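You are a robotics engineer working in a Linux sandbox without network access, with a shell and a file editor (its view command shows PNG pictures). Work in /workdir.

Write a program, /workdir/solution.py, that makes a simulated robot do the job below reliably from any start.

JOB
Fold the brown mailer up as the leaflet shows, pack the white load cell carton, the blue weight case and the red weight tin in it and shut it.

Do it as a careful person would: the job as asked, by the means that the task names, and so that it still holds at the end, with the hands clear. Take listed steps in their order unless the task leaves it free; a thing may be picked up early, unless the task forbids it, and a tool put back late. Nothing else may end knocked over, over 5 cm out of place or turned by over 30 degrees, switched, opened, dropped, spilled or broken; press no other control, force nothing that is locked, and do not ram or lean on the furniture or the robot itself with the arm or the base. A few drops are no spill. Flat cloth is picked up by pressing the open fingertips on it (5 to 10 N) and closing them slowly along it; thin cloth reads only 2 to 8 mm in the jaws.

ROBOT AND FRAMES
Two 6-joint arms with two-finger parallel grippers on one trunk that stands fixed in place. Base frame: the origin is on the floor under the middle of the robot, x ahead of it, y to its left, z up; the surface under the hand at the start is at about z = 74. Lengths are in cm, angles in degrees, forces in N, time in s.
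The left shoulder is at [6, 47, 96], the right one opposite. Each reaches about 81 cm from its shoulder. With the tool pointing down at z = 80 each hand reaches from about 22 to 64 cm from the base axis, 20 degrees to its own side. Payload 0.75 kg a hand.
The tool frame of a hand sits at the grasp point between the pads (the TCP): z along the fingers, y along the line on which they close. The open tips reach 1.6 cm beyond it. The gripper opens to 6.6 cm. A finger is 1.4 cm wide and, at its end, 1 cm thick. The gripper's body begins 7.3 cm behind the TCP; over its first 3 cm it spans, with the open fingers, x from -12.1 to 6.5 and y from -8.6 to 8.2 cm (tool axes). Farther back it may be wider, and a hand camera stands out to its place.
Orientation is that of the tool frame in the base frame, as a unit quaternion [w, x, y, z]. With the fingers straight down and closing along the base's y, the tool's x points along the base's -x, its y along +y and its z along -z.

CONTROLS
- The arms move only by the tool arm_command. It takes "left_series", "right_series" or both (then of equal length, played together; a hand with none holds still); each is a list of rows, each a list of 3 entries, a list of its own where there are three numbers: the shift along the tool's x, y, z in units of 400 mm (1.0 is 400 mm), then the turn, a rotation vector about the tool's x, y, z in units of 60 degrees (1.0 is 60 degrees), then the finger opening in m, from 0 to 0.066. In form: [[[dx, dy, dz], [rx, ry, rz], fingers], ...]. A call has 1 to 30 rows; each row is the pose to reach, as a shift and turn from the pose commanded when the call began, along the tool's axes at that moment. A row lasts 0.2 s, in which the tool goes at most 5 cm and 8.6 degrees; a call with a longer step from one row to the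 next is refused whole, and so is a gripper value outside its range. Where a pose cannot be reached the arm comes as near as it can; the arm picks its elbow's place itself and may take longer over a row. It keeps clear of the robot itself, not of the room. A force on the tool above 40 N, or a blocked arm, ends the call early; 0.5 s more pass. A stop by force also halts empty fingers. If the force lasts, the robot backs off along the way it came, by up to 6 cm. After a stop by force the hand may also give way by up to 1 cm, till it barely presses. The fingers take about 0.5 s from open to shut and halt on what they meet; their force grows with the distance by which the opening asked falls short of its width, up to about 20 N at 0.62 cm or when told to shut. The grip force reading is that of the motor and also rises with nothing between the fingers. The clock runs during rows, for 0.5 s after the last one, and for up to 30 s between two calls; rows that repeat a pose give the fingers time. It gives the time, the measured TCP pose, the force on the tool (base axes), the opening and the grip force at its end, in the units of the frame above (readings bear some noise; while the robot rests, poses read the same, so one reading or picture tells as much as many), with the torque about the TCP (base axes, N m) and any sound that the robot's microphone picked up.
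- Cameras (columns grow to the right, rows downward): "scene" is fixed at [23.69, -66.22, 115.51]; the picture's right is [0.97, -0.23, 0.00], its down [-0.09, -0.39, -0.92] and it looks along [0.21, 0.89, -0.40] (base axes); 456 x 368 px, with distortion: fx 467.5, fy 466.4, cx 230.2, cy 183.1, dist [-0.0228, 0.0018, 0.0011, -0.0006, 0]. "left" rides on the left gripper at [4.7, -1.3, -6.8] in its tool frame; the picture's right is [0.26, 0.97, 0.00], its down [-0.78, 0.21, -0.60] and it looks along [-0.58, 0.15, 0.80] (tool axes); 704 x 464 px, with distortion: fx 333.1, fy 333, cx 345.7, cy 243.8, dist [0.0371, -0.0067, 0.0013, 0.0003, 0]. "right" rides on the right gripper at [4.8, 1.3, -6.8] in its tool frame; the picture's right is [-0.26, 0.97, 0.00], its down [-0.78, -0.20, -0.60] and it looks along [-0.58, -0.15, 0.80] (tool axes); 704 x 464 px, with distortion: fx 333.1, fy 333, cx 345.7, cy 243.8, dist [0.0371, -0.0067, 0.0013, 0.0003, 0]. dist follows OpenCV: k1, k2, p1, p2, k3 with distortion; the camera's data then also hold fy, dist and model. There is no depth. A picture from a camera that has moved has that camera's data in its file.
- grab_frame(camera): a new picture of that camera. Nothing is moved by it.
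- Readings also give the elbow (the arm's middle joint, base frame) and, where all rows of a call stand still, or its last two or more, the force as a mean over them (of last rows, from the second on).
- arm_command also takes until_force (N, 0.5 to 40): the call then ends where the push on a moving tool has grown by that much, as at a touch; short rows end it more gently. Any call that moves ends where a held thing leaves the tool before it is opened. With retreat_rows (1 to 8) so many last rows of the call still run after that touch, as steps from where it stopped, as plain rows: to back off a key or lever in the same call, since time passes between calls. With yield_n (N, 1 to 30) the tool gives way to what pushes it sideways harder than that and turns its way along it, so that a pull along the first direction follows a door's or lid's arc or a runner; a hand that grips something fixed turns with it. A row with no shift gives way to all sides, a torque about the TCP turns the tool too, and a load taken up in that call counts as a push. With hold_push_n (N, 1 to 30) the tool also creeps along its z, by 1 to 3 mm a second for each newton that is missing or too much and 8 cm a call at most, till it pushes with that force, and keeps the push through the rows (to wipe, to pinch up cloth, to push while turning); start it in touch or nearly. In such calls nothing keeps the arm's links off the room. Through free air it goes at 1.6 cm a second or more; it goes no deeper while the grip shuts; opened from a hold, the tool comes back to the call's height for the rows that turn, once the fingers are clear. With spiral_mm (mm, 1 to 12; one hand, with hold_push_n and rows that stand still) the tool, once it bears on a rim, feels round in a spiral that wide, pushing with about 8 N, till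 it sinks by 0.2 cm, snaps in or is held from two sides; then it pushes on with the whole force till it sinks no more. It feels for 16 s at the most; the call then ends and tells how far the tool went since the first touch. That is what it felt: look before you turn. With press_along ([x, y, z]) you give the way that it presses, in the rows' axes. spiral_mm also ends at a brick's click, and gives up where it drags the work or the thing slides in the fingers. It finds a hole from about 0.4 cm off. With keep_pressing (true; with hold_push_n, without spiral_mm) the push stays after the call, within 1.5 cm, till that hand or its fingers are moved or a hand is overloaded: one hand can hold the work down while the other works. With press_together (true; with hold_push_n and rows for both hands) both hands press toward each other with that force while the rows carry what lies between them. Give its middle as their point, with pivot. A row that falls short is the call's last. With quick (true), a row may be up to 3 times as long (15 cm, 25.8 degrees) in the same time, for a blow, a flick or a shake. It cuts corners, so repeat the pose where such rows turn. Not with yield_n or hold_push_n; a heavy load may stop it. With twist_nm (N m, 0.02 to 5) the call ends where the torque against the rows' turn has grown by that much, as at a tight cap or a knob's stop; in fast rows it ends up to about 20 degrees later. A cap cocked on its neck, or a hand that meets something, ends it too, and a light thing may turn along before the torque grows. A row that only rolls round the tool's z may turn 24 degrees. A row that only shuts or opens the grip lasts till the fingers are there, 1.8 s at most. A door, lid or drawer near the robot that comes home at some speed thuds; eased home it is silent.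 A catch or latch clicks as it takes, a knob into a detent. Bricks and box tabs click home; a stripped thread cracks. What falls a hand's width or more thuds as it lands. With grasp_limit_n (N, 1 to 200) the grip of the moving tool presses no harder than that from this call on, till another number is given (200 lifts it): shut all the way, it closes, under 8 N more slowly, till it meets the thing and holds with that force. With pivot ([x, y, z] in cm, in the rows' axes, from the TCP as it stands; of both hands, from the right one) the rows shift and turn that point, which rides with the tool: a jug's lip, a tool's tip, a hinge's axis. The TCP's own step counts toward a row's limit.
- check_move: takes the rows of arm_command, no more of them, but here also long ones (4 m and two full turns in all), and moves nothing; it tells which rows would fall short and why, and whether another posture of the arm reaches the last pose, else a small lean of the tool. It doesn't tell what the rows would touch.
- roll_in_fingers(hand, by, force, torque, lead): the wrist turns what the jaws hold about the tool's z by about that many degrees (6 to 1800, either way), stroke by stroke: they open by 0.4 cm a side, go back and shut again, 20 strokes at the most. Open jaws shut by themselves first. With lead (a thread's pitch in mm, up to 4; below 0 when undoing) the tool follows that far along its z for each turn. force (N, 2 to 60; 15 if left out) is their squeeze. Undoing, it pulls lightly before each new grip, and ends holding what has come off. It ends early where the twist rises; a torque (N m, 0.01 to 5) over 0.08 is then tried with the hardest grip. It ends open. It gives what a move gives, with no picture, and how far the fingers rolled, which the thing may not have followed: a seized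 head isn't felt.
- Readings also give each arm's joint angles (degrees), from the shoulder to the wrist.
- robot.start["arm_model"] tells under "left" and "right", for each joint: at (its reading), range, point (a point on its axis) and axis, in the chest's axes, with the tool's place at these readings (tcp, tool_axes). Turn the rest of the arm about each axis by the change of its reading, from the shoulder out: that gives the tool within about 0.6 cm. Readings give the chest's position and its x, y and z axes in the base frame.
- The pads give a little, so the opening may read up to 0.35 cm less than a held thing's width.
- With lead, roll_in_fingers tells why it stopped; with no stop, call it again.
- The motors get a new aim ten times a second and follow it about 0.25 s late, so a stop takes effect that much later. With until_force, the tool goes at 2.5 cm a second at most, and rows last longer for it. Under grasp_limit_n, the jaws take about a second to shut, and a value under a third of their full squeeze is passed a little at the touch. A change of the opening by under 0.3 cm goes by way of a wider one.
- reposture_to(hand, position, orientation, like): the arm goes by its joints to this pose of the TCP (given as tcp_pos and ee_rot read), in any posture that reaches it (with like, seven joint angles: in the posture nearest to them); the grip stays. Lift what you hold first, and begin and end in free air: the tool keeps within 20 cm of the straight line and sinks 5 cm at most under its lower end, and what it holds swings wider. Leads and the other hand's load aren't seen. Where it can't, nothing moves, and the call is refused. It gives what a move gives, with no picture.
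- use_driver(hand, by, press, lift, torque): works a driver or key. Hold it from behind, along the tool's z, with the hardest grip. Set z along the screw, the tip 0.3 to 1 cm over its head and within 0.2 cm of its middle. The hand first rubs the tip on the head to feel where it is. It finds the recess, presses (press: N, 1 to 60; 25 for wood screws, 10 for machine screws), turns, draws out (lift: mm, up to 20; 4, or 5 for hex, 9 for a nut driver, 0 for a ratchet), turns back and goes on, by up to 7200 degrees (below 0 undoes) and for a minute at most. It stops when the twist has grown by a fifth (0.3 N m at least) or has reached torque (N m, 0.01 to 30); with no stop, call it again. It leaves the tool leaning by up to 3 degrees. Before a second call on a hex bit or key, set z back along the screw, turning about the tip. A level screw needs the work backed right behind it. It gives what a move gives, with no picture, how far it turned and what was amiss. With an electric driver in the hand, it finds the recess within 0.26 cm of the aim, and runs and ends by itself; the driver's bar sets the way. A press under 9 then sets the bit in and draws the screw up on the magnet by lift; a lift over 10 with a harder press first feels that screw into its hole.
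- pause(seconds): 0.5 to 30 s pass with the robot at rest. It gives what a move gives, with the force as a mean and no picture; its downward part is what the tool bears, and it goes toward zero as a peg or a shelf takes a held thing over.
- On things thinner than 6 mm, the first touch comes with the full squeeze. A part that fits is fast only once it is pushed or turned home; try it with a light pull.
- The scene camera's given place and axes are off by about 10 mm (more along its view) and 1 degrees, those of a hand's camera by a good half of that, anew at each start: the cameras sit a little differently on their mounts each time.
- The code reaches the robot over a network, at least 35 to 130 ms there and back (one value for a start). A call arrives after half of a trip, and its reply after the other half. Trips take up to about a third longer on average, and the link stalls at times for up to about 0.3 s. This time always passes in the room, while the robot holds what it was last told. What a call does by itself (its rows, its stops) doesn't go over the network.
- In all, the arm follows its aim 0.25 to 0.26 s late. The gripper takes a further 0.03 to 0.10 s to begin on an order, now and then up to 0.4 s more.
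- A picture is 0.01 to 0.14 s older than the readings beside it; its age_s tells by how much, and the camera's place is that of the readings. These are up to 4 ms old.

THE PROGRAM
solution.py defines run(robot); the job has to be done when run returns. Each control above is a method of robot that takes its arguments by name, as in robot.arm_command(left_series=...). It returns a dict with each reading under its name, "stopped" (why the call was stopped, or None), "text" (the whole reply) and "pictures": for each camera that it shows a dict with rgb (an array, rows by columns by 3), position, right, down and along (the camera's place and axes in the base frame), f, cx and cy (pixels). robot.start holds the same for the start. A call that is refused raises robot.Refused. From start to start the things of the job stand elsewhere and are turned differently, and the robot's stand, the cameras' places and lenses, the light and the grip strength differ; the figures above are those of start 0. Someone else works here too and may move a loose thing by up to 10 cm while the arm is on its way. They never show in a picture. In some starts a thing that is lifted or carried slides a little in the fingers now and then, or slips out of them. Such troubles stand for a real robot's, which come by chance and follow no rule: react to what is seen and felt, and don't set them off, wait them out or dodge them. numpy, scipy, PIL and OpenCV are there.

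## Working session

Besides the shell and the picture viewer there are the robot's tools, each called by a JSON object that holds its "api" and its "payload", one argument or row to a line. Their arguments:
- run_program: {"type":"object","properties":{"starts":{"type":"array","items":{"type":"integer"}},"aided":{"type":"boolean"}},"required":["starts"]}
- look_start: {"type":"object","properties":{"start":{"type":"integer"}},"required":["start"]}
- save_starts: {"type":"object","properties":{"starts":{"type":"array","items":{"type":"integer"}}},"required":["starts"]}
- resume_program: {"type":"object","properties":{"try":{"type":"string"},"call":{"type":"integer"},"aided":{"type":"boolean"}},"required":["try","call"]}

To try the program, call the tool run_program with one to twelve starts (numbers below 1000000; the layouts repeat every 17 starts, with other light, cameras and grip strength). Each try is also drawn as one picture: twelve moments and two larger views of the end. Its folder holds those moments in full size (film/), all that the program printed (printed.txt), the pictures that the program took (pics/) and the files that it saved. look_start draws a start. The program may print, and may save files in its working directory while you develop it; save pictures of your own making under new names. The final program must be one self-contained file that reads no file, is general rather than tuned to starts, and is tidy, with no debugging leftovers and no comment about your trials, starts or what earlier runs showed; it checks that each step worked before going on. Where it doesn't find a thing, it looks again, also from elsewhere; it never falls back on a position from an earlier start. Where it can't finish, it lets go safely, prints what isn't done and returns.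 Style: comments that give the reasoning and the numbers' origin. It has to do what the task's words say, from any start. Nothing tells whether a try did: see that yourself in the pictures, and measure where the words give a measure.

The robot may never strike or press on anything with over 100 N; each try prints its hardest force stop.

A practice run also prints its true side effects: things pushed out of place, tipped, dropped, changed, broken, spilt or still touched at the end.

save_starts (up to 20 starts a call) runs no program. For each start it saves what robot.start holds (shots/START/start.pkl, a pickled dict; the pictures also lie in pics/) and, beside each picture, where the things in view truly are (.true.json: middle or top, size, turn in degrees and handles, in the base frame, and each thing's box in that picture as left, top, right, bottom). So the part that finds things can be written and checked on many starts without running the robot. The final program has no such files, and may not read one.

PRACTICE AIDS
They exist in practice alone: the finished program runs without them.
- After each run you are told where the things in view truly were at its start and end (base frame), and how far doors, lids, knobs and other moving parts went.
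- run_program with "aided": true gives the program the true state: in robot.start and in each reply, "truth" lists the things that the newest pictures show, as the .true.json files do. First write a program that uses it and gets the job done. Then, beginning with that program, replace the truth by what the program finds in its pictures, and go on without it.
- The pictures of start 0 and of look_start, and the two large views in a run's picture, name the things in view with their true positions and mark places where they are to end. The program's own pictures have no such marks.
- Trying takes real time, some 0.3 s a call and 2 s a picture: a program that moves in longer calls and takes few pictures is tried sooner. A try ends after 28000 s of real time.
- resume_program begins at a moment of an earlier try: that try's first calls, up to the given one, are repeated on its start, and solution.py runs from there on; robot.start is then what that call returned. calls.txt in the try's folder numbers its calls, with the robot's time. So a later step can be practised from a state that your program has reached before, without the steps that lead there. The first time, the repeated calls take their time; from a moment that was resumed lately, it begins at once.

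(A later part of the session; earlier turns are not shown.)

{"api": "resume_program", "payload": {
  "try": "runs/052_start4",
  "call": 396,
  "aided": true
}}

```text
start 4: the program crashed; ended at 971 s after 29 calls; force stops 0; side effects: order box back is still touched; order box lid is still touched; order box flap is still touched; picture: runs/053_start4/film.png
truly, at the start (base frame, cm): brown mailer middle [34.8, 8.3, 74.1], turned -77.0 degrees; white load cell carton middle [52.6, -9.3, 74.8], turned 161.0 degrees; brown mailer inside top [35.2, 8.4, 74.3], turned -77.0 degrees; blue weight case middle [61.7, -8.8, 74.8], turned 97.0 degrees; red weight tin middle [54.4, -17.0, 74.8], turned -71.0 degrees; brown mailer left back ear middle [40.5, 20.9, 74.1], turned to 0.0 degrees (shut 90.0, open 0.0); brown mailer left outer wall middle [32.1, 19.8, 74.1], turned to -0.0 degrees (shut 90.0, open 0.0); brown mailer left wall top middle [31.4, 22.9, 74.1], turned to 0.0 degrees (shut 90.0, open 0.0); brown mailer back wall middle [43.1, 10.3, 74.1], turned to -0.0 degrees (shut 90.0, open 0.0); brown mailer left inner wall middle [30.6, 26.0, 74.1], turned to 0.0 degrees (shut 90.0, open 0.0); brown mailer left lid wing middle [49.1, 21.8, 74.1], turned to 0.0 degrees (shut 90.0, open 0.0); blue spacer middle [36.5, -29.0, 74.6], turned -86.0 degrees; brown mailer left front ear middle [24.1, 17.1, 74.1], turned to -0.0 degrees (shut 90.0, open 0.0); thumb nut middle [44.0, -29.0, 74.7], turned 0.0 degrees; brown mailer lid middle [51.3, 12.2, 74.1], turned to -0.0 degrees (shut 90.0, open 0.0); brown mailer right inner wall middle [38.9, -9.4, 74.1], turned to 0.0 degrees (shut 90.0, open 0.0)
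truly, at the end (base frame, cm): brown mailer middle [34.3, -0.8, 74.1], turned -78.0 degrees; white load cell carton middle [33.5, 2.5, 75.1], turned -166.0 degrees; brown mailer inside top [34.7, -0.8, 74.3], turned -78.0 degrees; blue weight case middle [61.7, -8.8, 74.8], turned 97.0 degrees; red weight tin middle [33.9, -4.2, 75.1], turned -90.0 degrees; brown mailer tuck flap middle [30.5, -1.6, 82.7], turned to 110.1 degrees (shut 90.0, open 0.0); brown mailer back wall middle [40.1, 0.3, 77.1], turned to 85.3 degrees (shut 90.0, open 0.0); brown mailer lid middle [35.6, -0.6, 82.6], turned to 65.8 degrees (shut 90.0, open 0.0); brown mailer right lid wing middle [36.1, -8.4, 80.8], turned to 88.1 degrees (shut 90.0, open 0.0); brown mailer left back ear middle [35.9, 8.2, 77.1], turned to 89.4 degrees (shut 90.0, open 0.0); brown mailer right wall top middle [36.0, -9.2, 80.0], turned to 78.8 degrees (shut 90.0, open 0.0); brown mailer front wall middle [28.5, -2.0, 77.0], turned to 84.1 degrees (shut 90.0, open 0.0); brown mailer left lid wing middle [33.0, 6.8, 80.8], turned to 88.1 degrees (shut 90.0, open 0.0); brown mailer left inner wall middle [32.7, 7.1, 77.1], turned to 90.1 degrees (shut 90.0, open 0.0); brown mailer right front ear middle [32.7, -9.9, 77.2], turned to 89.5 degrees (shut 90.0, open 0.0); brown mailer left wall top middle [32.6, 7.5, 80.0], turned to 89.2 degrees (shut 90.0, open 0.0)
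truly, parts that move: brown mailer left back ear turns from 90 (shut) to 0 (open) degrees: 0 at the start, 0 to 89.4 on the way, 89.4 at the end; brown mailer left outer wall turns from 90 (shut) to 0 (open) degrees: -0 at the start, -0 to 89.5 on the way, 89.5 at the end; brown mailer left wall top turns from 90 (shut) to 0 (open) degrees: 0 at the start, 0 to 89.4 on the way, 89.2 at the end; brown mailer back wall turns from 90 (shut) to 0 (open) degrees: -0 at the start, -0 to 85.3 on the way, 85.3 at the end; brown mailer left inner wall turns from 90 (shut) to 0 (open) degrees: 0 at the start, 0 to 90.1 on the way, 90.1 at the end; brown mailer left lid wing turns from 90 (shut) to 0 (open) degrees: 0 at the start, 0 to 120.8 on the way, 88.1 at the end; brown mailer left front ear turns from 90 (shut) to 0 (open) degrees: -0 at the start, -0 to -0 on the way, -0 at the end; brown mailer lid turns from 90 (shut) to 0 (open) degrees: -0 at the start, -51.7 to 70.3 on the way, 65.8 at the end
0.8] F [ 6 -6  0] g 4.2 dM [-1.4 -0.6  1. ] 0 back=85 lid=70 tuck=71 Lwing=88 Rwing=88
 944 [52.  3.] l [ 0.9  6.7 11.6] e [-0.  -0.1  0.3] F [-7  8  0] g 4.3 dM [-1.6 -0.6  2. ] 0 back=85 lid=46 tuck=71 Lwing=87 Rwing=87
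 947 [40.  3.] l [ 2.   6.5 12.5] e [-0.1 -0.3  0.2] F [-10   8   0] g 4.3 dM [-1.6 -0.6  2. ] 0 back=85 lid=46 tuck=71 Lwing=87 Rwing=87
 948 free     l [ 4.4  9.9 16.5] e [ 0.  -0.2  0.2] F [10 -8 -3] g 4.3 dM [0. 0. 0.] 0 back~85 lid=46 tuck=71 Lwing=87 Rwing=87
CKPT wings 415
 953 back     l [7.3 1.5 3.6] e [0.2 0.  0.1] F [ 7 -6 -5] g 0.0 dM [-0.1  0.1  0. ] 0 front~84 back=85 lid=45 tuck~71 Lwing=87 Rwing=87
40 [4.5 2.8 2.4 1.7 1.5 1.2 1.  2.4 2.5 2.7]
 960 [45.5  0.7] r [-2.  -1.  14.4] e [ 0. -0.  0.] F [-3 -4  2] g 3.9 dM [-0.2  0.1  1. ] 0 front~84 back=85 lid=42 tuck=71 Lwing=86 Rwing=86
 962 [48.   1.8] r [-1.5 -1.5 13. ] e [ 0.4 -0.5 -0.1] F [1 1 4] g 4.2 dM [-0.1  0.1  1. ] 0 front~84 back=85 lid=44 tuck=93 Lwing=86 Rwing=87
 965 [48.   2.7] r [-0.7 -1.3 12.3] e [ 0.6 -0.3  0. ] F [-5 -4  3] g 4.2 dM [0.1 0.  3. ] 0 front~84 back=85 lid=46 tuck=106 Lwing=87 Rwing=87
 968 [50.   3.1] r [-0.6 -1.4 11.6] e [ 0.6 -0.4 -0.1] F [-1 -1  5] g 3.7 dM [0.3 0.  5. ] 0 front=84 back=85 lid=51 tuck=114 Lwing=88 Rwing=88
 970 [62.  3.] r [-1.5 -1.5 10.4] e [ 0.9 -0.5  0.4] F [-1  1  2] g 3.7 dM [0.4 0.  6. ] 0 front=84 back=85 lid=60 tuck=111 Lwing=88 Rwing=88
   !! 425 ['right hand out of reach, approached as far as the arm can: row 5 (row 5: joint 6 at its end (1 is at the shoulder); short by 0.4 cm and 3.0 degrees)']
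Traceback (most recent call last):
  File "solution.py", line 703, in run
    if w.mailer.angles['lid']>36 and w.mailer.angles['left wing']>84: tuck_in(w); ckpt(w,'shut')
                                                                      ~~~~~~~^^^
  File "solution.py", line 655, in tuck_in
    for a,b in zip(ks,ks[1:]): w.play({h:[row(*k,opt) for k in steps(a,b,8)]}); say(w,str(np.round(b[:2],1)),h,K2)
                               ~~~~~~^^^^^^^^^^^^^^^^^^^^^^^^^^^^^^^^^^^^^^^^^
  File "solution.py", line 298, in play
    raise Snag(trouble)
<run_path>.Snag: right hand out of reach, approached as far as the arm can: row 5 (row 5: joint 6 at its end (1 is at the shoulder); short by 0.4 cm and 3.0 degrees)
```

```bash
cd /workdir; ls; ls src dev; wc -l src/* dev/*.py
```

```text
dev
pics
runs
shots
solution.py
src
start0
dev:
b.sh
base.py
carve.py
clr.py
collect.py
core0.py
core1.py
exp1.py
exp2.py
exp_common.py
fing.py
fing2.py
fit4.pkl
flat0.py
geo.py
hooks.py
lag.py
lay.py
lid2.py
lidtest.py
mk.sh
mont.py
off.py
rect.py
steps.py
t1.py
t2.py
t3.py
t4.py
t5.py
t6.py
t7.py
t8.py
t9.py
tmp.pkl
top.py

src:
10_maths.py
20_arm.py
30_mailer.py
40_space.py
60_job.py
   108 src/10_maths.py
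   211 src/20_arm.py
    93 src/30_mailer.py
    96 src/40_space.py
    36 src/60_job.py
    30 dev/base.py
    24 dev/carve.py
    61 dev/clr.py
    29 dev/collect.py
    80 dev/core0.py
   120 dev/core1.py
    35 dev/exp1.py
    71 dev/exp2.py
    37 dev/exp_common.py
    62 dev/fing.py
    40 dev/fing2.py
    58 dev/flat0.py
    24 dev/geo.py
    49 dev/hooks.py
    51 dev/lag.py
    30 dev/lay.py
    73 dev/lid2.py
    33 dev/lidtest.py
    13 dev/mont.py
     9 dev/off.py
    27 dev/rect.py
   244 dev/steps.py
    19 dev/t1.py
    37 dev/t2.py
    17 dev/t3.py
    17 dev/t4.py
    28 dev/t5.py
    16 dev/t6.py
    17 dev/t7.py
    11 dev/t8.py
     7 dev/t9.py
    17 dev/top.py
  1930 total
```

```bash
cd /workdir; cat src/10_maths.py src/20_arm.py
```

```text
"""Fold the brown mailer, pack the carton, the case and the tin in it, and shut it.

The program keeps a model of the mailer (its place and the angle of each crease) and fits it to the hand
cameras' pictures after every action. Each step is repeated until those pictures show that it worked.
Lengths are in cm, angles in degrees and forces in N. A pose is a 4 x 4 matrix, and a hand's pose is that
of its fingertips.
"""
import itertools
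import math
from collections import namedtuple

import cv2
import numpy as np
from scipy import ndimage
from scipy.optimize import minimize
from scipy.sparse.csgraph import dijkstra
from scipy.spatial import cKDTree
from scipy.spatial.distance import cdist
from scipy.spatial.transform import Rotation

HANDS = ('left', 'right')
SIDE = {'left': 1, 'right': -1}
OTHER = {'left': 'right', 'right': 'left'}
TABLE = 74.0
EX, EY, EZ = np.eye(3)


class Snag(Exception):
    """An action went otherwise than planned; the hands draw back and the step is tried again."""


class GiveUp(Exception):
    """The job cannot be finished."""


# ---------------------------------------------------------------------------------------------- geometry

def vec(*values):
    return np.array(values, float)


def unit(v):
    return v / np.maximum(np.linalg.norm(v, axis=-1, keepdims=True), 1e-9)


def cos_sin(angle):
    return math.cos(math.radians(angle)), math.sin(math.radians(angle))


def turn(rotvec):
    """The rotation matrix of a rotation vector in degrees."""
    return cv2.Rodrigues(np.radians(np.asarray(rotvec, float)))[0]


def turn_of(R):
    return np.degrees(Rotation.from_matrix(R).as_rotvec())


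def pose(p, R=np.eye(3)):
    T = np.eye(4)
    T[:3, :3], T[:3, 3] = R, p
    return T


def shift(x, y, z):
    return pose((x, y, z))


def flat_pose(x, y, heading):
    return pose((x, y, TABLE), turn(EZ * heading))


def twist(v):
    """A small correction: three angles, then three lengths."""
    return pose(v[3:], turn(v[:3]))


def inv(T):
    return pose(-T[:3, :3].T @ T[:3, 3], T[:3, :3].T)


def apply(T, points):
    return np.asarray(points, float) @ T[:3, :3].T + T[:3, 3]


def blend(A, B, s):
    return pose(A[:3, 3] + (B[:3, 3] - A[:3, 3]) * s, A[:3, :3] @ turn(turn_of(A[:3, :3].T @ B[:3, :3]) * s))


def gap(A, B):
    """The distance and the angle between two poses."""
    c = (np.trace(A[:3, :3].T @ B[:3, :3]) - 1) / 2
    return np.linalg.norm(A[:3, 3] - B[:3, 3]), math.degrees(math.acos(np.clip(c, -1, 1)))


def wrap(angle):
    return (angle + 180) % 360 - 180


def tool(yaw=0, lean=0, towards=0):
    """Fingers down and turned by yaw; then the hand leans so that its body goes towards that bearing."""
    c, s = cos_sin(towards)
    return turn(vec(-s, c, 0) * lean) @ turn(EZ * yaw) @ np.diag([-1.0, 1.0, -1.0])


def steps(start, end, count):
    """count even steps from start (left out) to end."""
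    return np.linspace(np.asarray(start, float), np.asarray(end, float), count + 1)[1:]


# ---------------------------------------------------------------------------------------------- the arms

# Link lengths and the upper arm's 11.3 degree crank are those of arm_model; the tips are 1.6 past the TCP.
TIP = 1.6
UPPER_ARM, FOREARM, HAND_LENGTH, CRANK = 30.58, 30.0, 19.97 + TIP, 11.3
# The joints' ranges, narrowed where the elbow or the wrist comes straight and the posture could flip.
JOINT_LOW = vec(-175, -104, 20, -175, 10, -175)
JOINT_HIGH = vec(175, 70, 178, 175, 126, 175)
JOINT_STIFFNESS = vec(43, 265, 227, 10, 37, 10)  # N m per radian
JOINT_SAG = vec(0, 0.16, 0.11, 0.5, 0.3, 0)  # degrees per N m of the arm's own weight
JOINT_PLAY = vec(0.09, 0.2, 0.42, 0.2, 0.2, 0.2)  # degrees that friction holds a joint back

Links = namedtuple('Links', 'origins axes tip')
Row = namedtuple('Row', 'pose grip load', defaults=(None,))


def links(hand, q):
    """The joints' origins and axes and the tips' pose, for one set of joint angles or a stack of them."""
    a = np.radians(np.moveaxis(np.asarray(q, float), -1, 0))[..., None]
    out = np.cos(a[0]) * EX + np.sin(a[0]) * EY
    up = np.broadcast_to(EZ, out.shape)
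    across = np.cross(up, out)
    rise = math.radians(90 - CRANK) - a[1]
    slope = rise + math.radians(CRANK) - a[2]
    fore = out * np.cos(slope) + up * np.sin(slope)
    shoulder = np.broadcast_to(vec(6, 47 * SIDE[hand], 96), out.shape)
    elbow = shoulder + UPPER_ARM * (out * np.cos(rise) + up * np.sin(rise))
    wrist = elbow + FOREARM * fore
    pitch = across * np.cos(a[3]) + np.cross(fore, across) * np.sin(a[3])
    z = fore * np.cos(a[4]) + np.cross(pitch, fore) * np.sin(a[4])
    y = pitch * np.cos(a[5]) + np.cross(z, pitch) * np.sin(a[5])
    tip = np.zeros(out.shape[:-1] + (4, 4))
    tip[..., :3, :] = np.stack([np.cross(y, z), y, z, wrist + HAND_LENGTH * z], -1)
    tip[..., 3, 3] = 1
    return Links(np.stack([shoulder, shoulder, elbow, wrist, wrist, wrist], -2),
                 np.stack([up, across, across, fore, pitch, z], -2), tip)


def solve(hand, T):
    """The joint angles, elbow up and wrist bent, for one pose or a stack of them."""
    def angle(a, b, axis):
        return np.arctan2((np.cross(a, b) * axis).sum(-1), (a * b).sum(-1))

    z = T[..., :3, 2]
    d = T[..., :3, 3] - HAND_LENGTH * z - vec(6, 47 * SIDE[hand], 96)
    reach = np.linalg.norm(d, axis=-1)
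    out = unit(d * vec(1, 1, 0))
    rise = np.arcsin(d[..., 2] / reach) + np.arccos(
        np.clip((UPPER_ARM ** 2 + reach ** 2 - FOREARM ** 2) / (2 * UPPER_ARM * reach), -1, 1))
    fore = unit(d - UPPER_ARM * (out * np.cos(rise)[..., None] + EZ * np.sin(rise)[..., None]))
    slope = np.arctan2(fore[..., 2], (fore * out).sum(-1))
    pitch = unit(np.cross(fore, z))
    q = np.stack([np.arctan2(d[..., 1], d[..., 0]), -rise, rise - slope, angle(np.cross(EZ, out), pitch, fore),
                  angle(fore, z, pitch), angle(pitch, T[..., :3, 1], z)], -1)
    return np.degrees(q) + vec(0, 90 - CRANK, CRANK, 0, 0, 0)


def joint_margin(q):
    return np.minimum(q - JOINT_LOW, JOINT_HIGH - q).min(-1)


def joint_torques(L, point, force):
    return (np.cross(point - L.origins, force) * L.axes).sum(-1) / 100


class Arm:
    """One arm: what has been learnt about its errors, and where it was last sent."""

    def __init__(self, hand, reading):
        self.hand = hand
        self.offset, self.base = np.zeros(6), np.eye(4)  # how far the readings lie from the truth
        self.way = np.zeros(6)  # the side from which friction holds each joint back, -1 to 1
        self.bias = np.zeros(6)  # the part of the joints' lag that the model misses
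        self.command, self.q, self.grip = reading, solve(hand, reading), 6.6

    def joints(self, T):
        """The joint readings at which the tips truly are at T."""
        return solve(self.hand, inv(self.base) @ T) - self.offset

    def place(self, q):
        return self.base @ links(self.hand, q + self.offset).tip

    @property
    def aim(self):
        return self.place(self.q)

    def lead(self, q, load=None):
        """The pose to command so that the soft joints come to rest at q while the tips exert load."""
        self.way = np.clip(self.way + (q - self.q) / 0.1, -1, 1)
        self.q = q
        L = links(self.hand, q)
        # The upper arm, the forearm and the hand weigh about 8 N each.
        centres = [(L.origins[1] + L.origins[2]) / 2, (L.origins[2] + L.origins[3]) / 2,
                   apply(L.tip, (-1.5, 0, 9.5 - HAND_LENGTH))]
        weight = sum(joint_torques(L, centre, -8 * EZ) * (np.arange(6) < carriers)
                     for centre, carriers in zip(centres, (2, 3, 6)))
        play = JOINT_PLAY + vec(0, 0.09, 0, 0, 0, 0) * abs(weight)
        ahead = play * self.way - JOINT_SAG * weight - self.bias
        if load is not None:
            torque = joint_torques(L, L.tip[:3, 3], load[:3])
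            if len(load) == 6:
                torque = torque + L.axes @ load[3:] / 100
            ahead = ahead + np.degrees(torque / JOINT_STIFFNESS)
        return links(self.hand, q + ahead).tip


class Hands:
    """Moves the two hands through true poses in the base frame."""

    def __init__(self, robot):
        self.robot, self.reply, self.heard = robot, robot.start, ''
        self.arm = {hand: Arm(hand, self.reading(hand)) for hand in HANDS}
        self.unsure = set(HANDS)  # hands whose commanded pose is known only roughly

    def reading(self, hand):
        w, x, y, z = self.reply[hand + '_ee_rot']
        return pose(self.reply[hand + '_tcp_pos'], Rotation.from_quat([x, y, z, w]).as_matrix()) @ shift(0, 0, TIP)

    def joints(self, hand):
        return solve(hand, self.reading(hand))

    def tip(self, hand):
        return self.arm[hand].place(self.joints(hand))

    def aim(self, hand):
        return self.arm[hand].aim

    def width(self, hand):
        return self.reply[hand + '_gripper_width']

    def wait(self, seconds):
        self.reply = self.robot.pause(seconds=seconds)

    def anchor(self, hand):
        """Rows count from the commanded pose, which no reading gives; one absolute move makes it known."""
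        arm = self.arm[hand]
        T = arm.lead(arm.q)
        x, y, z, w = Rotation.from_matrix(T[:3, :3]).as_quat()
        try:
            self.reply = self.robot.reposture_to(hand=hand, position=apply(T, (0, 0, -TIP)).tolist(),
                                                 orientation=[w, x, y, z], like=self.reply[hand + '_joint angles'])
        except self.robot.Refused:
            return
        arm.command = T
        self.unsure.discard(hand)

    def encode(self, hand, rows):
        """Rows of true poses as rows of arm_command."""
        arm, back, encoded = self.arm[hand], shift(0, 0, -TIP), []
        origin = inv(arm.command @ back)
        for row in rows:
            T = arm.lead(arm.joints(row.pose), row.load)
            distance, angle = gap(arm.command @ back, T @ back)
            # A row may go 5 cm and 8.6 degrees; what is cut off here is made up in the next one.
            arm.command = blend(arm.command, T, 1 / max(1, distance / 4.7, angle / 8.4))
            arm.grip = float(np.clip(row.grip, 0, 6.6))
            step = origin @ arm.command @ back
            encoded.append([(step[:3, 3] / 40).tolist(), (turn_of(step[:3, :3]) / 60).tolist(),
                            min(arm.grip / 100, 0.066)])
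        return encoded

    def play(self, series, free=False, **options):
        """Play rows for one hand or both. Returns False where something left the fingers on the way.

        In free air the joints' remaining lag is learnt at the end; in touch it would be the load's.
        """
        for hand, rows in series.items():
            if joint_margin(self.arm[hand].joints(np.array([row.pose for row in rows])))[1:].min(initial=0) < -4:
                raise Snag(f'the {hand} hand cannot reach that far')
        count = max(len(rows) for rows in series.values())
        for first in range(0, count, 30):
            span = range(first, min(count, first + 30))
            calls = {hand + '_series': self.encode(hand, [rows[min(k, len(rows) - 1)] for k in span])
                     for hand, rows in series.items()}
            self.reply = self.robot.arm_command(**calls, **options)
            lines = self.reply['text'].split('\n')
            self.heard += ' '.join(line for line in lines if line.startswith('heard'))
            trouble = self.reply['stopped'] or next((line for line in lines if 'out of reach' in line), None)
            if trouble:
                # The command is now the pose measured at the stop, and the arm has since sagged below it.
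                for hand in series:
                    arm = self.arm[hand]
                    arm.q, arm.way = self.joints(hand), np.zeros(6)
                    arm.command = arm.lead(arm.q)
                    self.unsure.add(hand)
                if 'left the tool' in trouble:
                    return False
                raise Snag(trouble)
        if free:
            for hand in series:
                self.arm[hand].bias += 0.6 * np.clip(self.joints(hand) - self.arm[hand].q, -1.5, 1.5)
        return True

    def line(self, hand, poses, grip=None, pace=2.0, rest=0, load=None):
        """Rows straight through the poses at pace cm a row, and rest more rows at the last one."""
        grip = self.arm[hand].grip if grip is None else grip
        A, rows = self.aim(hand), []
        for B in poses:
            distance, angle = gap(A, B)
            count = max(1, math.ceil(max(distance / pace, angle / min(6.5, 5 * pace))))
            rows += [Row(blend(A, B, s), grip, load) for s in steps(0, 1, count)]
            A = B
        return rows + rows[-1:] * rest

    def move(self, hand, *poses, grip=None, pace=2.0, rest=0, load=None, free=False):
        return self.play({hand: self.line(hand, poses, grip, pace, rest, load)}, free)

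    def jaws(self, hand, grip):
        return self.move(hand, self.aim(hand), grip=grip, rest=3)
```

```bash
cd /workdir; cat src/30_mailer.py src/40_space.py src/60_job.py
```

```text
# ---------------------------------------------------------------------------------------------- the mailer

# The mailer's frame lies on the table under the middle of its floor, with X towards the lid and Y to the
# left. Panels are given as they lie in the flat blank; the sizes are the blank's own, measured in pictures.
CARD = 0.3
Panel = namedtuple('Panel', 'parent hinge axis outline')


def blank_panels():
    def mirrored(half):
        return half + [(x, -y) for x, y in half[::-1]]

    ear = [(5.9, 8.5), (5.9, 13.2), (6.3, 13.65), (9.6, 13.65), (11.0, 11.05), (11.15, 8.5)]
    table = {  # name: parent, a point on the crease, the way outward from it, outline
        'base': (None, (0, 0), (1, 0), mirrored([(-5.65, 8.82), (5.65, 8.82)])),
        'front': ('base', (-5.65, 0), (-1, 0), mirrored([(-5.65, 8.5), (-11.35, 8.5)])),
        'back': ('base', (5.65, 0), (1, 0), mirrored([(5.65, 8.5), (11.42, 8.5)])),
        'lid': ('back', (11.42, 0), (1, 0), mirrored([(11.42, 7.7), (22.35, 7.7)])),
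        'tuck': ('lid', (22.35, 0), (1, 0),
                 mirrored([(22.35, 7.25), (25.3, 7.25), (26.2, 7.07), (26.93, 6.58), (27.42, 5.85), (27.6, 4.95)]))}
    for hand in HANDS:
        for name, (parent, y, outline) in {
                'front ear': ('front', 8.5, [(-x, y) for x, y in ear]),
                'back ear': ('back', 8.5, ear),
                'outer': ('base', 8.82, [(-5.78, 8.82), (-5.78, 14.65), (5.78, 14.65), (5.78, 8.82)]),
                'top': (hand + ' outer', 14.65, [(-5.35, 14.65), (-5.35, 15.3), (5.35, 15.3), (5.35, 14.65)]),
                'inner': (hand + ' top', 15.3, [(-5.35, 15.3), (-5.05, 20.78), (5.05, 20.78), (5.35, 15.3)]),
                'wing': ('lid', 7.7, [(11.7, 7.7), (11.75, 8.35), (12.1, 9.1), (12.7, 10.05), (14.2, 11.3),
                                      (16.25, 12.55), (20.0, 12.55), (21.75, 7.7)])}.items():
            s = SIDE[hand]
            table[f'{hand} {name}'] = (parent, (0, s * y), (0, s), [(a, s * b) for a, b in outline])
    return {name: Panel(parent, vec(*hinge, CARD / 2), np.cross(vec(*outward, 0), EZ), np.array(outline, float))
            for name, (parent, hinge, outward, outline) in table.items()}


PANELS = blank_panels()
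CREASES = list(PANELS)[1:]


def frames(angles):
    """For each panel, the pose that takes its points from the flat blank to the mailer folded so."""
    result = {'base': np.eye(4)}
    for name in CREASES:
        parent, hinge, axis, _ = PANELS[name]
        R = turn(axis * angles.get(name, 0))
        result[name] = result[parent] @ pose(hinge - R @ hinge, R)
    return result


def along_outline(outline, spacing):
    """Points round a polygon, and the direction of the edge at each."""
    points, directions = [], []
    for a, b in zip(outline, np.roll(outline, -1, 0)):
        count = max(1, round(np.linalg.norm(b - a) / spacing))
        points += [a + (b - a) * (k + 0.5) / count for k in range(count)]
        directions += [unit(b - a)] * count
    return np.array(points), np.array(directions)


def cover(outline, heights, spacing=0.8):
    """Points spread over a polygon at each of the heights."""
    grid = itertools.product(*[np.arange(low, high, spacing) for low, high in zip(outline.min(0), outline.max(0))])
    inside = [p for p in grid if cv2.pointPolygonTest(outline.astype(np.float32), p, False) > 0]
    points = np.vstack([outline, along_outline(outline, spacing)[0], *inside])
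    return np.vstack([np.c_[points, np.full(len(points), z)] for z in heights])


PANEL_POINTS = {name: cover(panel.outline, [CARD / 2]) for name, panel in PANELS.items()}


class Mailer:
    """Where the mailer is believed to be, and how far each crease is folded (inward counts up)."""

    def __init__(self, place):
        self.place = vec(*place)
        self.angles = dict.fromkeys(CREASES, 0.0)

    @property
    def pose(self):
        return flat_pose(*self.place)

    def at(self, p, R=np.eye(3)):
        return self.pose @ pose(p, R)

    def frames(self, changes=None):
        """The panels' poses in the base frame, with some creases at other angles if wanted."""
        M = self.pose
        return {name: M @ F for name, F in frames({**self.angles, **(changes or {})}).items()}

    def points(self, changes=None):
        return np.vstack([apply(F, PANEL_POINTS[name]) for name, F in self.frames(changes).items()])


# ---------------------------------------------------------------------------------------------- free space

# Rows of x, y, z and radius in the tips' frame: balls that cover one finger (y from its pad), and the rest
# of the hand: the jaws' rail, the block that reaches to x = -11.7, the camera and the wrist.
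FINGER_BALLS = np.array([(0, 0.45, -0.6, 0.75)] + [(s * x, y, z, r) for s in (1, -1) for x, y, z, r in (
    (0.5, 0.5, -1.8, 0.7), (0.9, 0.75, -3.2, 0.9), (1.2, 1.05, -4.8, 1.15), (1.5, 1.25, -6.8, 1.45))])
BODY_BALLS = np.array([(-9.2, 0, -12.9, 3.1), (-5.5, 0, -13.2, 2.3), (5.0, 0, -9.8, 2.5)]
                      + [(x, y, -10.3, 2.1) for x in (-1.2, 1.2) for y in (-6, -3, 0, 3, 6)]
                      + [(0, 0, z, 3.9) for z in (-14.5, -18, -21.6)])
FOREARM_RADIUS = 3.5
SELF_MARGIN = 2.0  # the robot itself refuses to come closer to its other arm or its stand
STAND_FRONT, STAND_TOP = 18.0, 83.0
FAR_LIMIT = 65.0  # the arms work short of the table's far side, where tall things such as the leaflet stand


def arm_balls(arm, q, grip, cargo=()):
    """The centres (postures, balls, 3) and radii of balls round the hand, its cargo and the forearm."""
    fingers = FINGER_BALLS + vec(0, grip / 2, 0, 0)
    balls = np.vstack([BODY_BALLS, fingers, fingers * vec(1, -1, 1, 1), *cargo])
    L = links(arm.hand, np.atleast_2d(q) + arm.offset)
    hand = balls[:, :3] @ L.tip[:, :3, :3].transpose(0, 2, 1) + L.tip[:, None, :3, 3]
    wrist, elbow = L.origins[:, 3:4], L.origins[:, 2:3]
    forearm = wrist + (elbow - wrist) * steps(0, 1, 7)[:, None]
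    return apply(arm.base, np.concatenate([hand, forearm], 1)), np.r_[balls[:, 3], [FOREARM_RADIUS] * 7]


class Space:
    """The room that one arm has among the obstacles' points and beside the other arm."""

    def __init__(self, arm, other, points, grip, cargo=()):
        self.arm, self.grip, self.cargo = arm, grip, cargo
        self.tree = cKDTree(points)
        centres, self.other_radii = arm_balls(other, other.q, other.grip)
        self.other_centres = centres[0]

    def clearance(self, q, body_only=False):
        """The least clearance at each posture; three degrees from a joint's end count as one cm."""
        centres, radii = arm_balls(self.arm, q, self.grip, self.cargo)
        x, z = centres[..., 0], centres[..., 2]
        room = np.minimum(self.tree.query(centres, distance_upper_bound=9)[0] - CARD / 2, z - TABLE)
        if body_only:
            room[:, len(BODY_BALLS):-7] = 9
        other = cdist(centres.reshape(-1, 3), self.other_centres) - self.other_radii
        stand = np.hypot(np.maximum(x - STAND_FRONT, 0), np.maximum(z - STAND_TOP, 0))
        robot = np.minimum(other.min(1).reshape(x.shape), stand) - SELF_MARGIN
        room = np.minimum.reduce([room, robot, FAR_LIMIT + (z - TABLE) / 4 - x]) - radii
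        # With the wrist sharply bent, the hand's block can meet its own forearm.
        own = np.linalg.norm(centres[:, :1] - centres[:, -7:], axis=-1).min(1) - radii[0] - FOREARM_RADIUS
        return np.minimum.reduce([room.min(1), own, joint_margin(np.atleast_2d(q)) / 3])

    def stride(self, qa, qb, pace=3.5):
        """Postures from qa to qb by the joints, close enough to be rows."""
        tips = self.arm.place(np.vstack([qa, steps(qa, qb, 6)]))
        distance, angle = np.max([gap(A, B) for A, B in zip(tips, tips[1:])], 0) * 6
        return steps(qa, qb, math.ceil(max(distance / pace, angle / 7.2, 0.1)))

    def route(self, goal, rng, margin=2.0):
        """Corners of a clear way to the goal: the shortest through raised and random postures, or None."""
        ends = [self.arm.q, goal]
        nodes = list(ends)
        for q in ends:
            T = self.arm.place(q)
            nodes += [self.arm.joints(shift(0, 0, up) @ T @ shift(0, 0, -back))
                      for up, back in ((4, 0), (9, 0), (16, 0), (0, 4), (4, 8))]
        for spread in (10, 20, 35):
            bases = np.array(nodes[:12])[rng.integers(12, size=(2, 150))]
            samples = bases[0] + (bases[1] - bases[0]) * rng.random((150, 1))
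            samples += rng.normal(size=(150, 6)) * spread * vec(0.7, 0.7, 0.7, 1, 1, 1.3)
            nodes += list(samples[self.clearance(samples) > margin + 1][:30])
            # A leg may be as tight as its ends are: the way begins and ends close to the work.
            needs = np.minimum(self.clearance(np.array(nodes)) - 0.15, margin)
            cost = cdist(*[np.array(nodes) * vec(1, 1, 0.8, 0.4, 0.5, 0.4)] * 2) + 6
            cost *= 1 + (margin - np.minimum.outer(needs, needs)) / 2
            barred = np.flatnonzero(needs[2:] < 0.8) + 2
            cost[barred], cost[:, barred] = 0, 0
            checked = set()
            for _ in range(120):
                after = dijkstra(cost, indices=1, return_predecessors=True)[1]
                if after[0] < 0:
                    break
                chain = [0]
                while chain[-1] != 1:
                    chain.append(after[chain[-1]])
                for a, b in set(zip(chain, chain[1:])) - checked:
                    leg = self.stride(nodes[a], nodes[b], 1.2)
                    done = np.linalg.norm(self.arm.place(leg)[:, :3, 3] - self.arm.place(
                        np.array([nodes[a], nodes[b]]))[:, None, :3, 3], axis=-1)
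                    if (self.clearance(leg) < np.minimum((needs[[a, b], None] + done / 8).min(0), margin)).any():
                        cost[a, b] = cost[b, a] = 0
                        break
                    checked.add((a, b))
                else:
                    return [nodes[k] for k in chain]
        return None


# ---------------------------------------------------------------------------------------------- the job

class Worker(Hands):
    """Moves the hands about the table and looks at it."""

    def __init__(self, robot):
        super().__init__(robot)
        self.rng = np.random.default_rng(0)
        self.mailer = None
        self.clutter = np.zeros((0, 3))

    def space(self, hand, grip=None, changes=None, cargo=()):
        arm = self.arm[hand]
        points = [self.clutter, self.mailer.points(changes)]
        return Space(arm, self.arm[OTHER[hand]], np.vstack(points), arm.grip if grip is None else grip, cargo)

    def fly(self, hand, T, grip=None, cargo=(), pace=3.5):
        """Go to T through free air; the jaws take their new opening on the way."""
        arm = self.arm[hand]
        grip = arm.grip if grip is None else grip
        space = self.space(hand, max(grip, arm.grip), cargo=cargo)
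        corners = space.route(arm.joints(T), self.rng)
        if corners is None:
            raise Snag(f'the {hand} hand has no clear way')
        path = np.vstack([space.stride(a, b, pace) for a, b in zip(corners, corners[1:])])
        arm.bias *= 0.5
        return self.play({hand: [Row(P, grip) for P in arm.place(path)] + [Row(T, grip)]}, free=True)

    def roomiest(self, hand, options, stages):
        """The option that leaves the hand most room; a stage is (pose of an option, grip, changed creases)."""
        room = np.min([self.space(hand, grip, changes).clearance(
            self.arm[hand].joints(np.array([pose_of(option) for option in options])), body_only=True)
            for pose_of, grip, changes in stages], 0)
        return options[int(np.argmax(room))], room.max()
```

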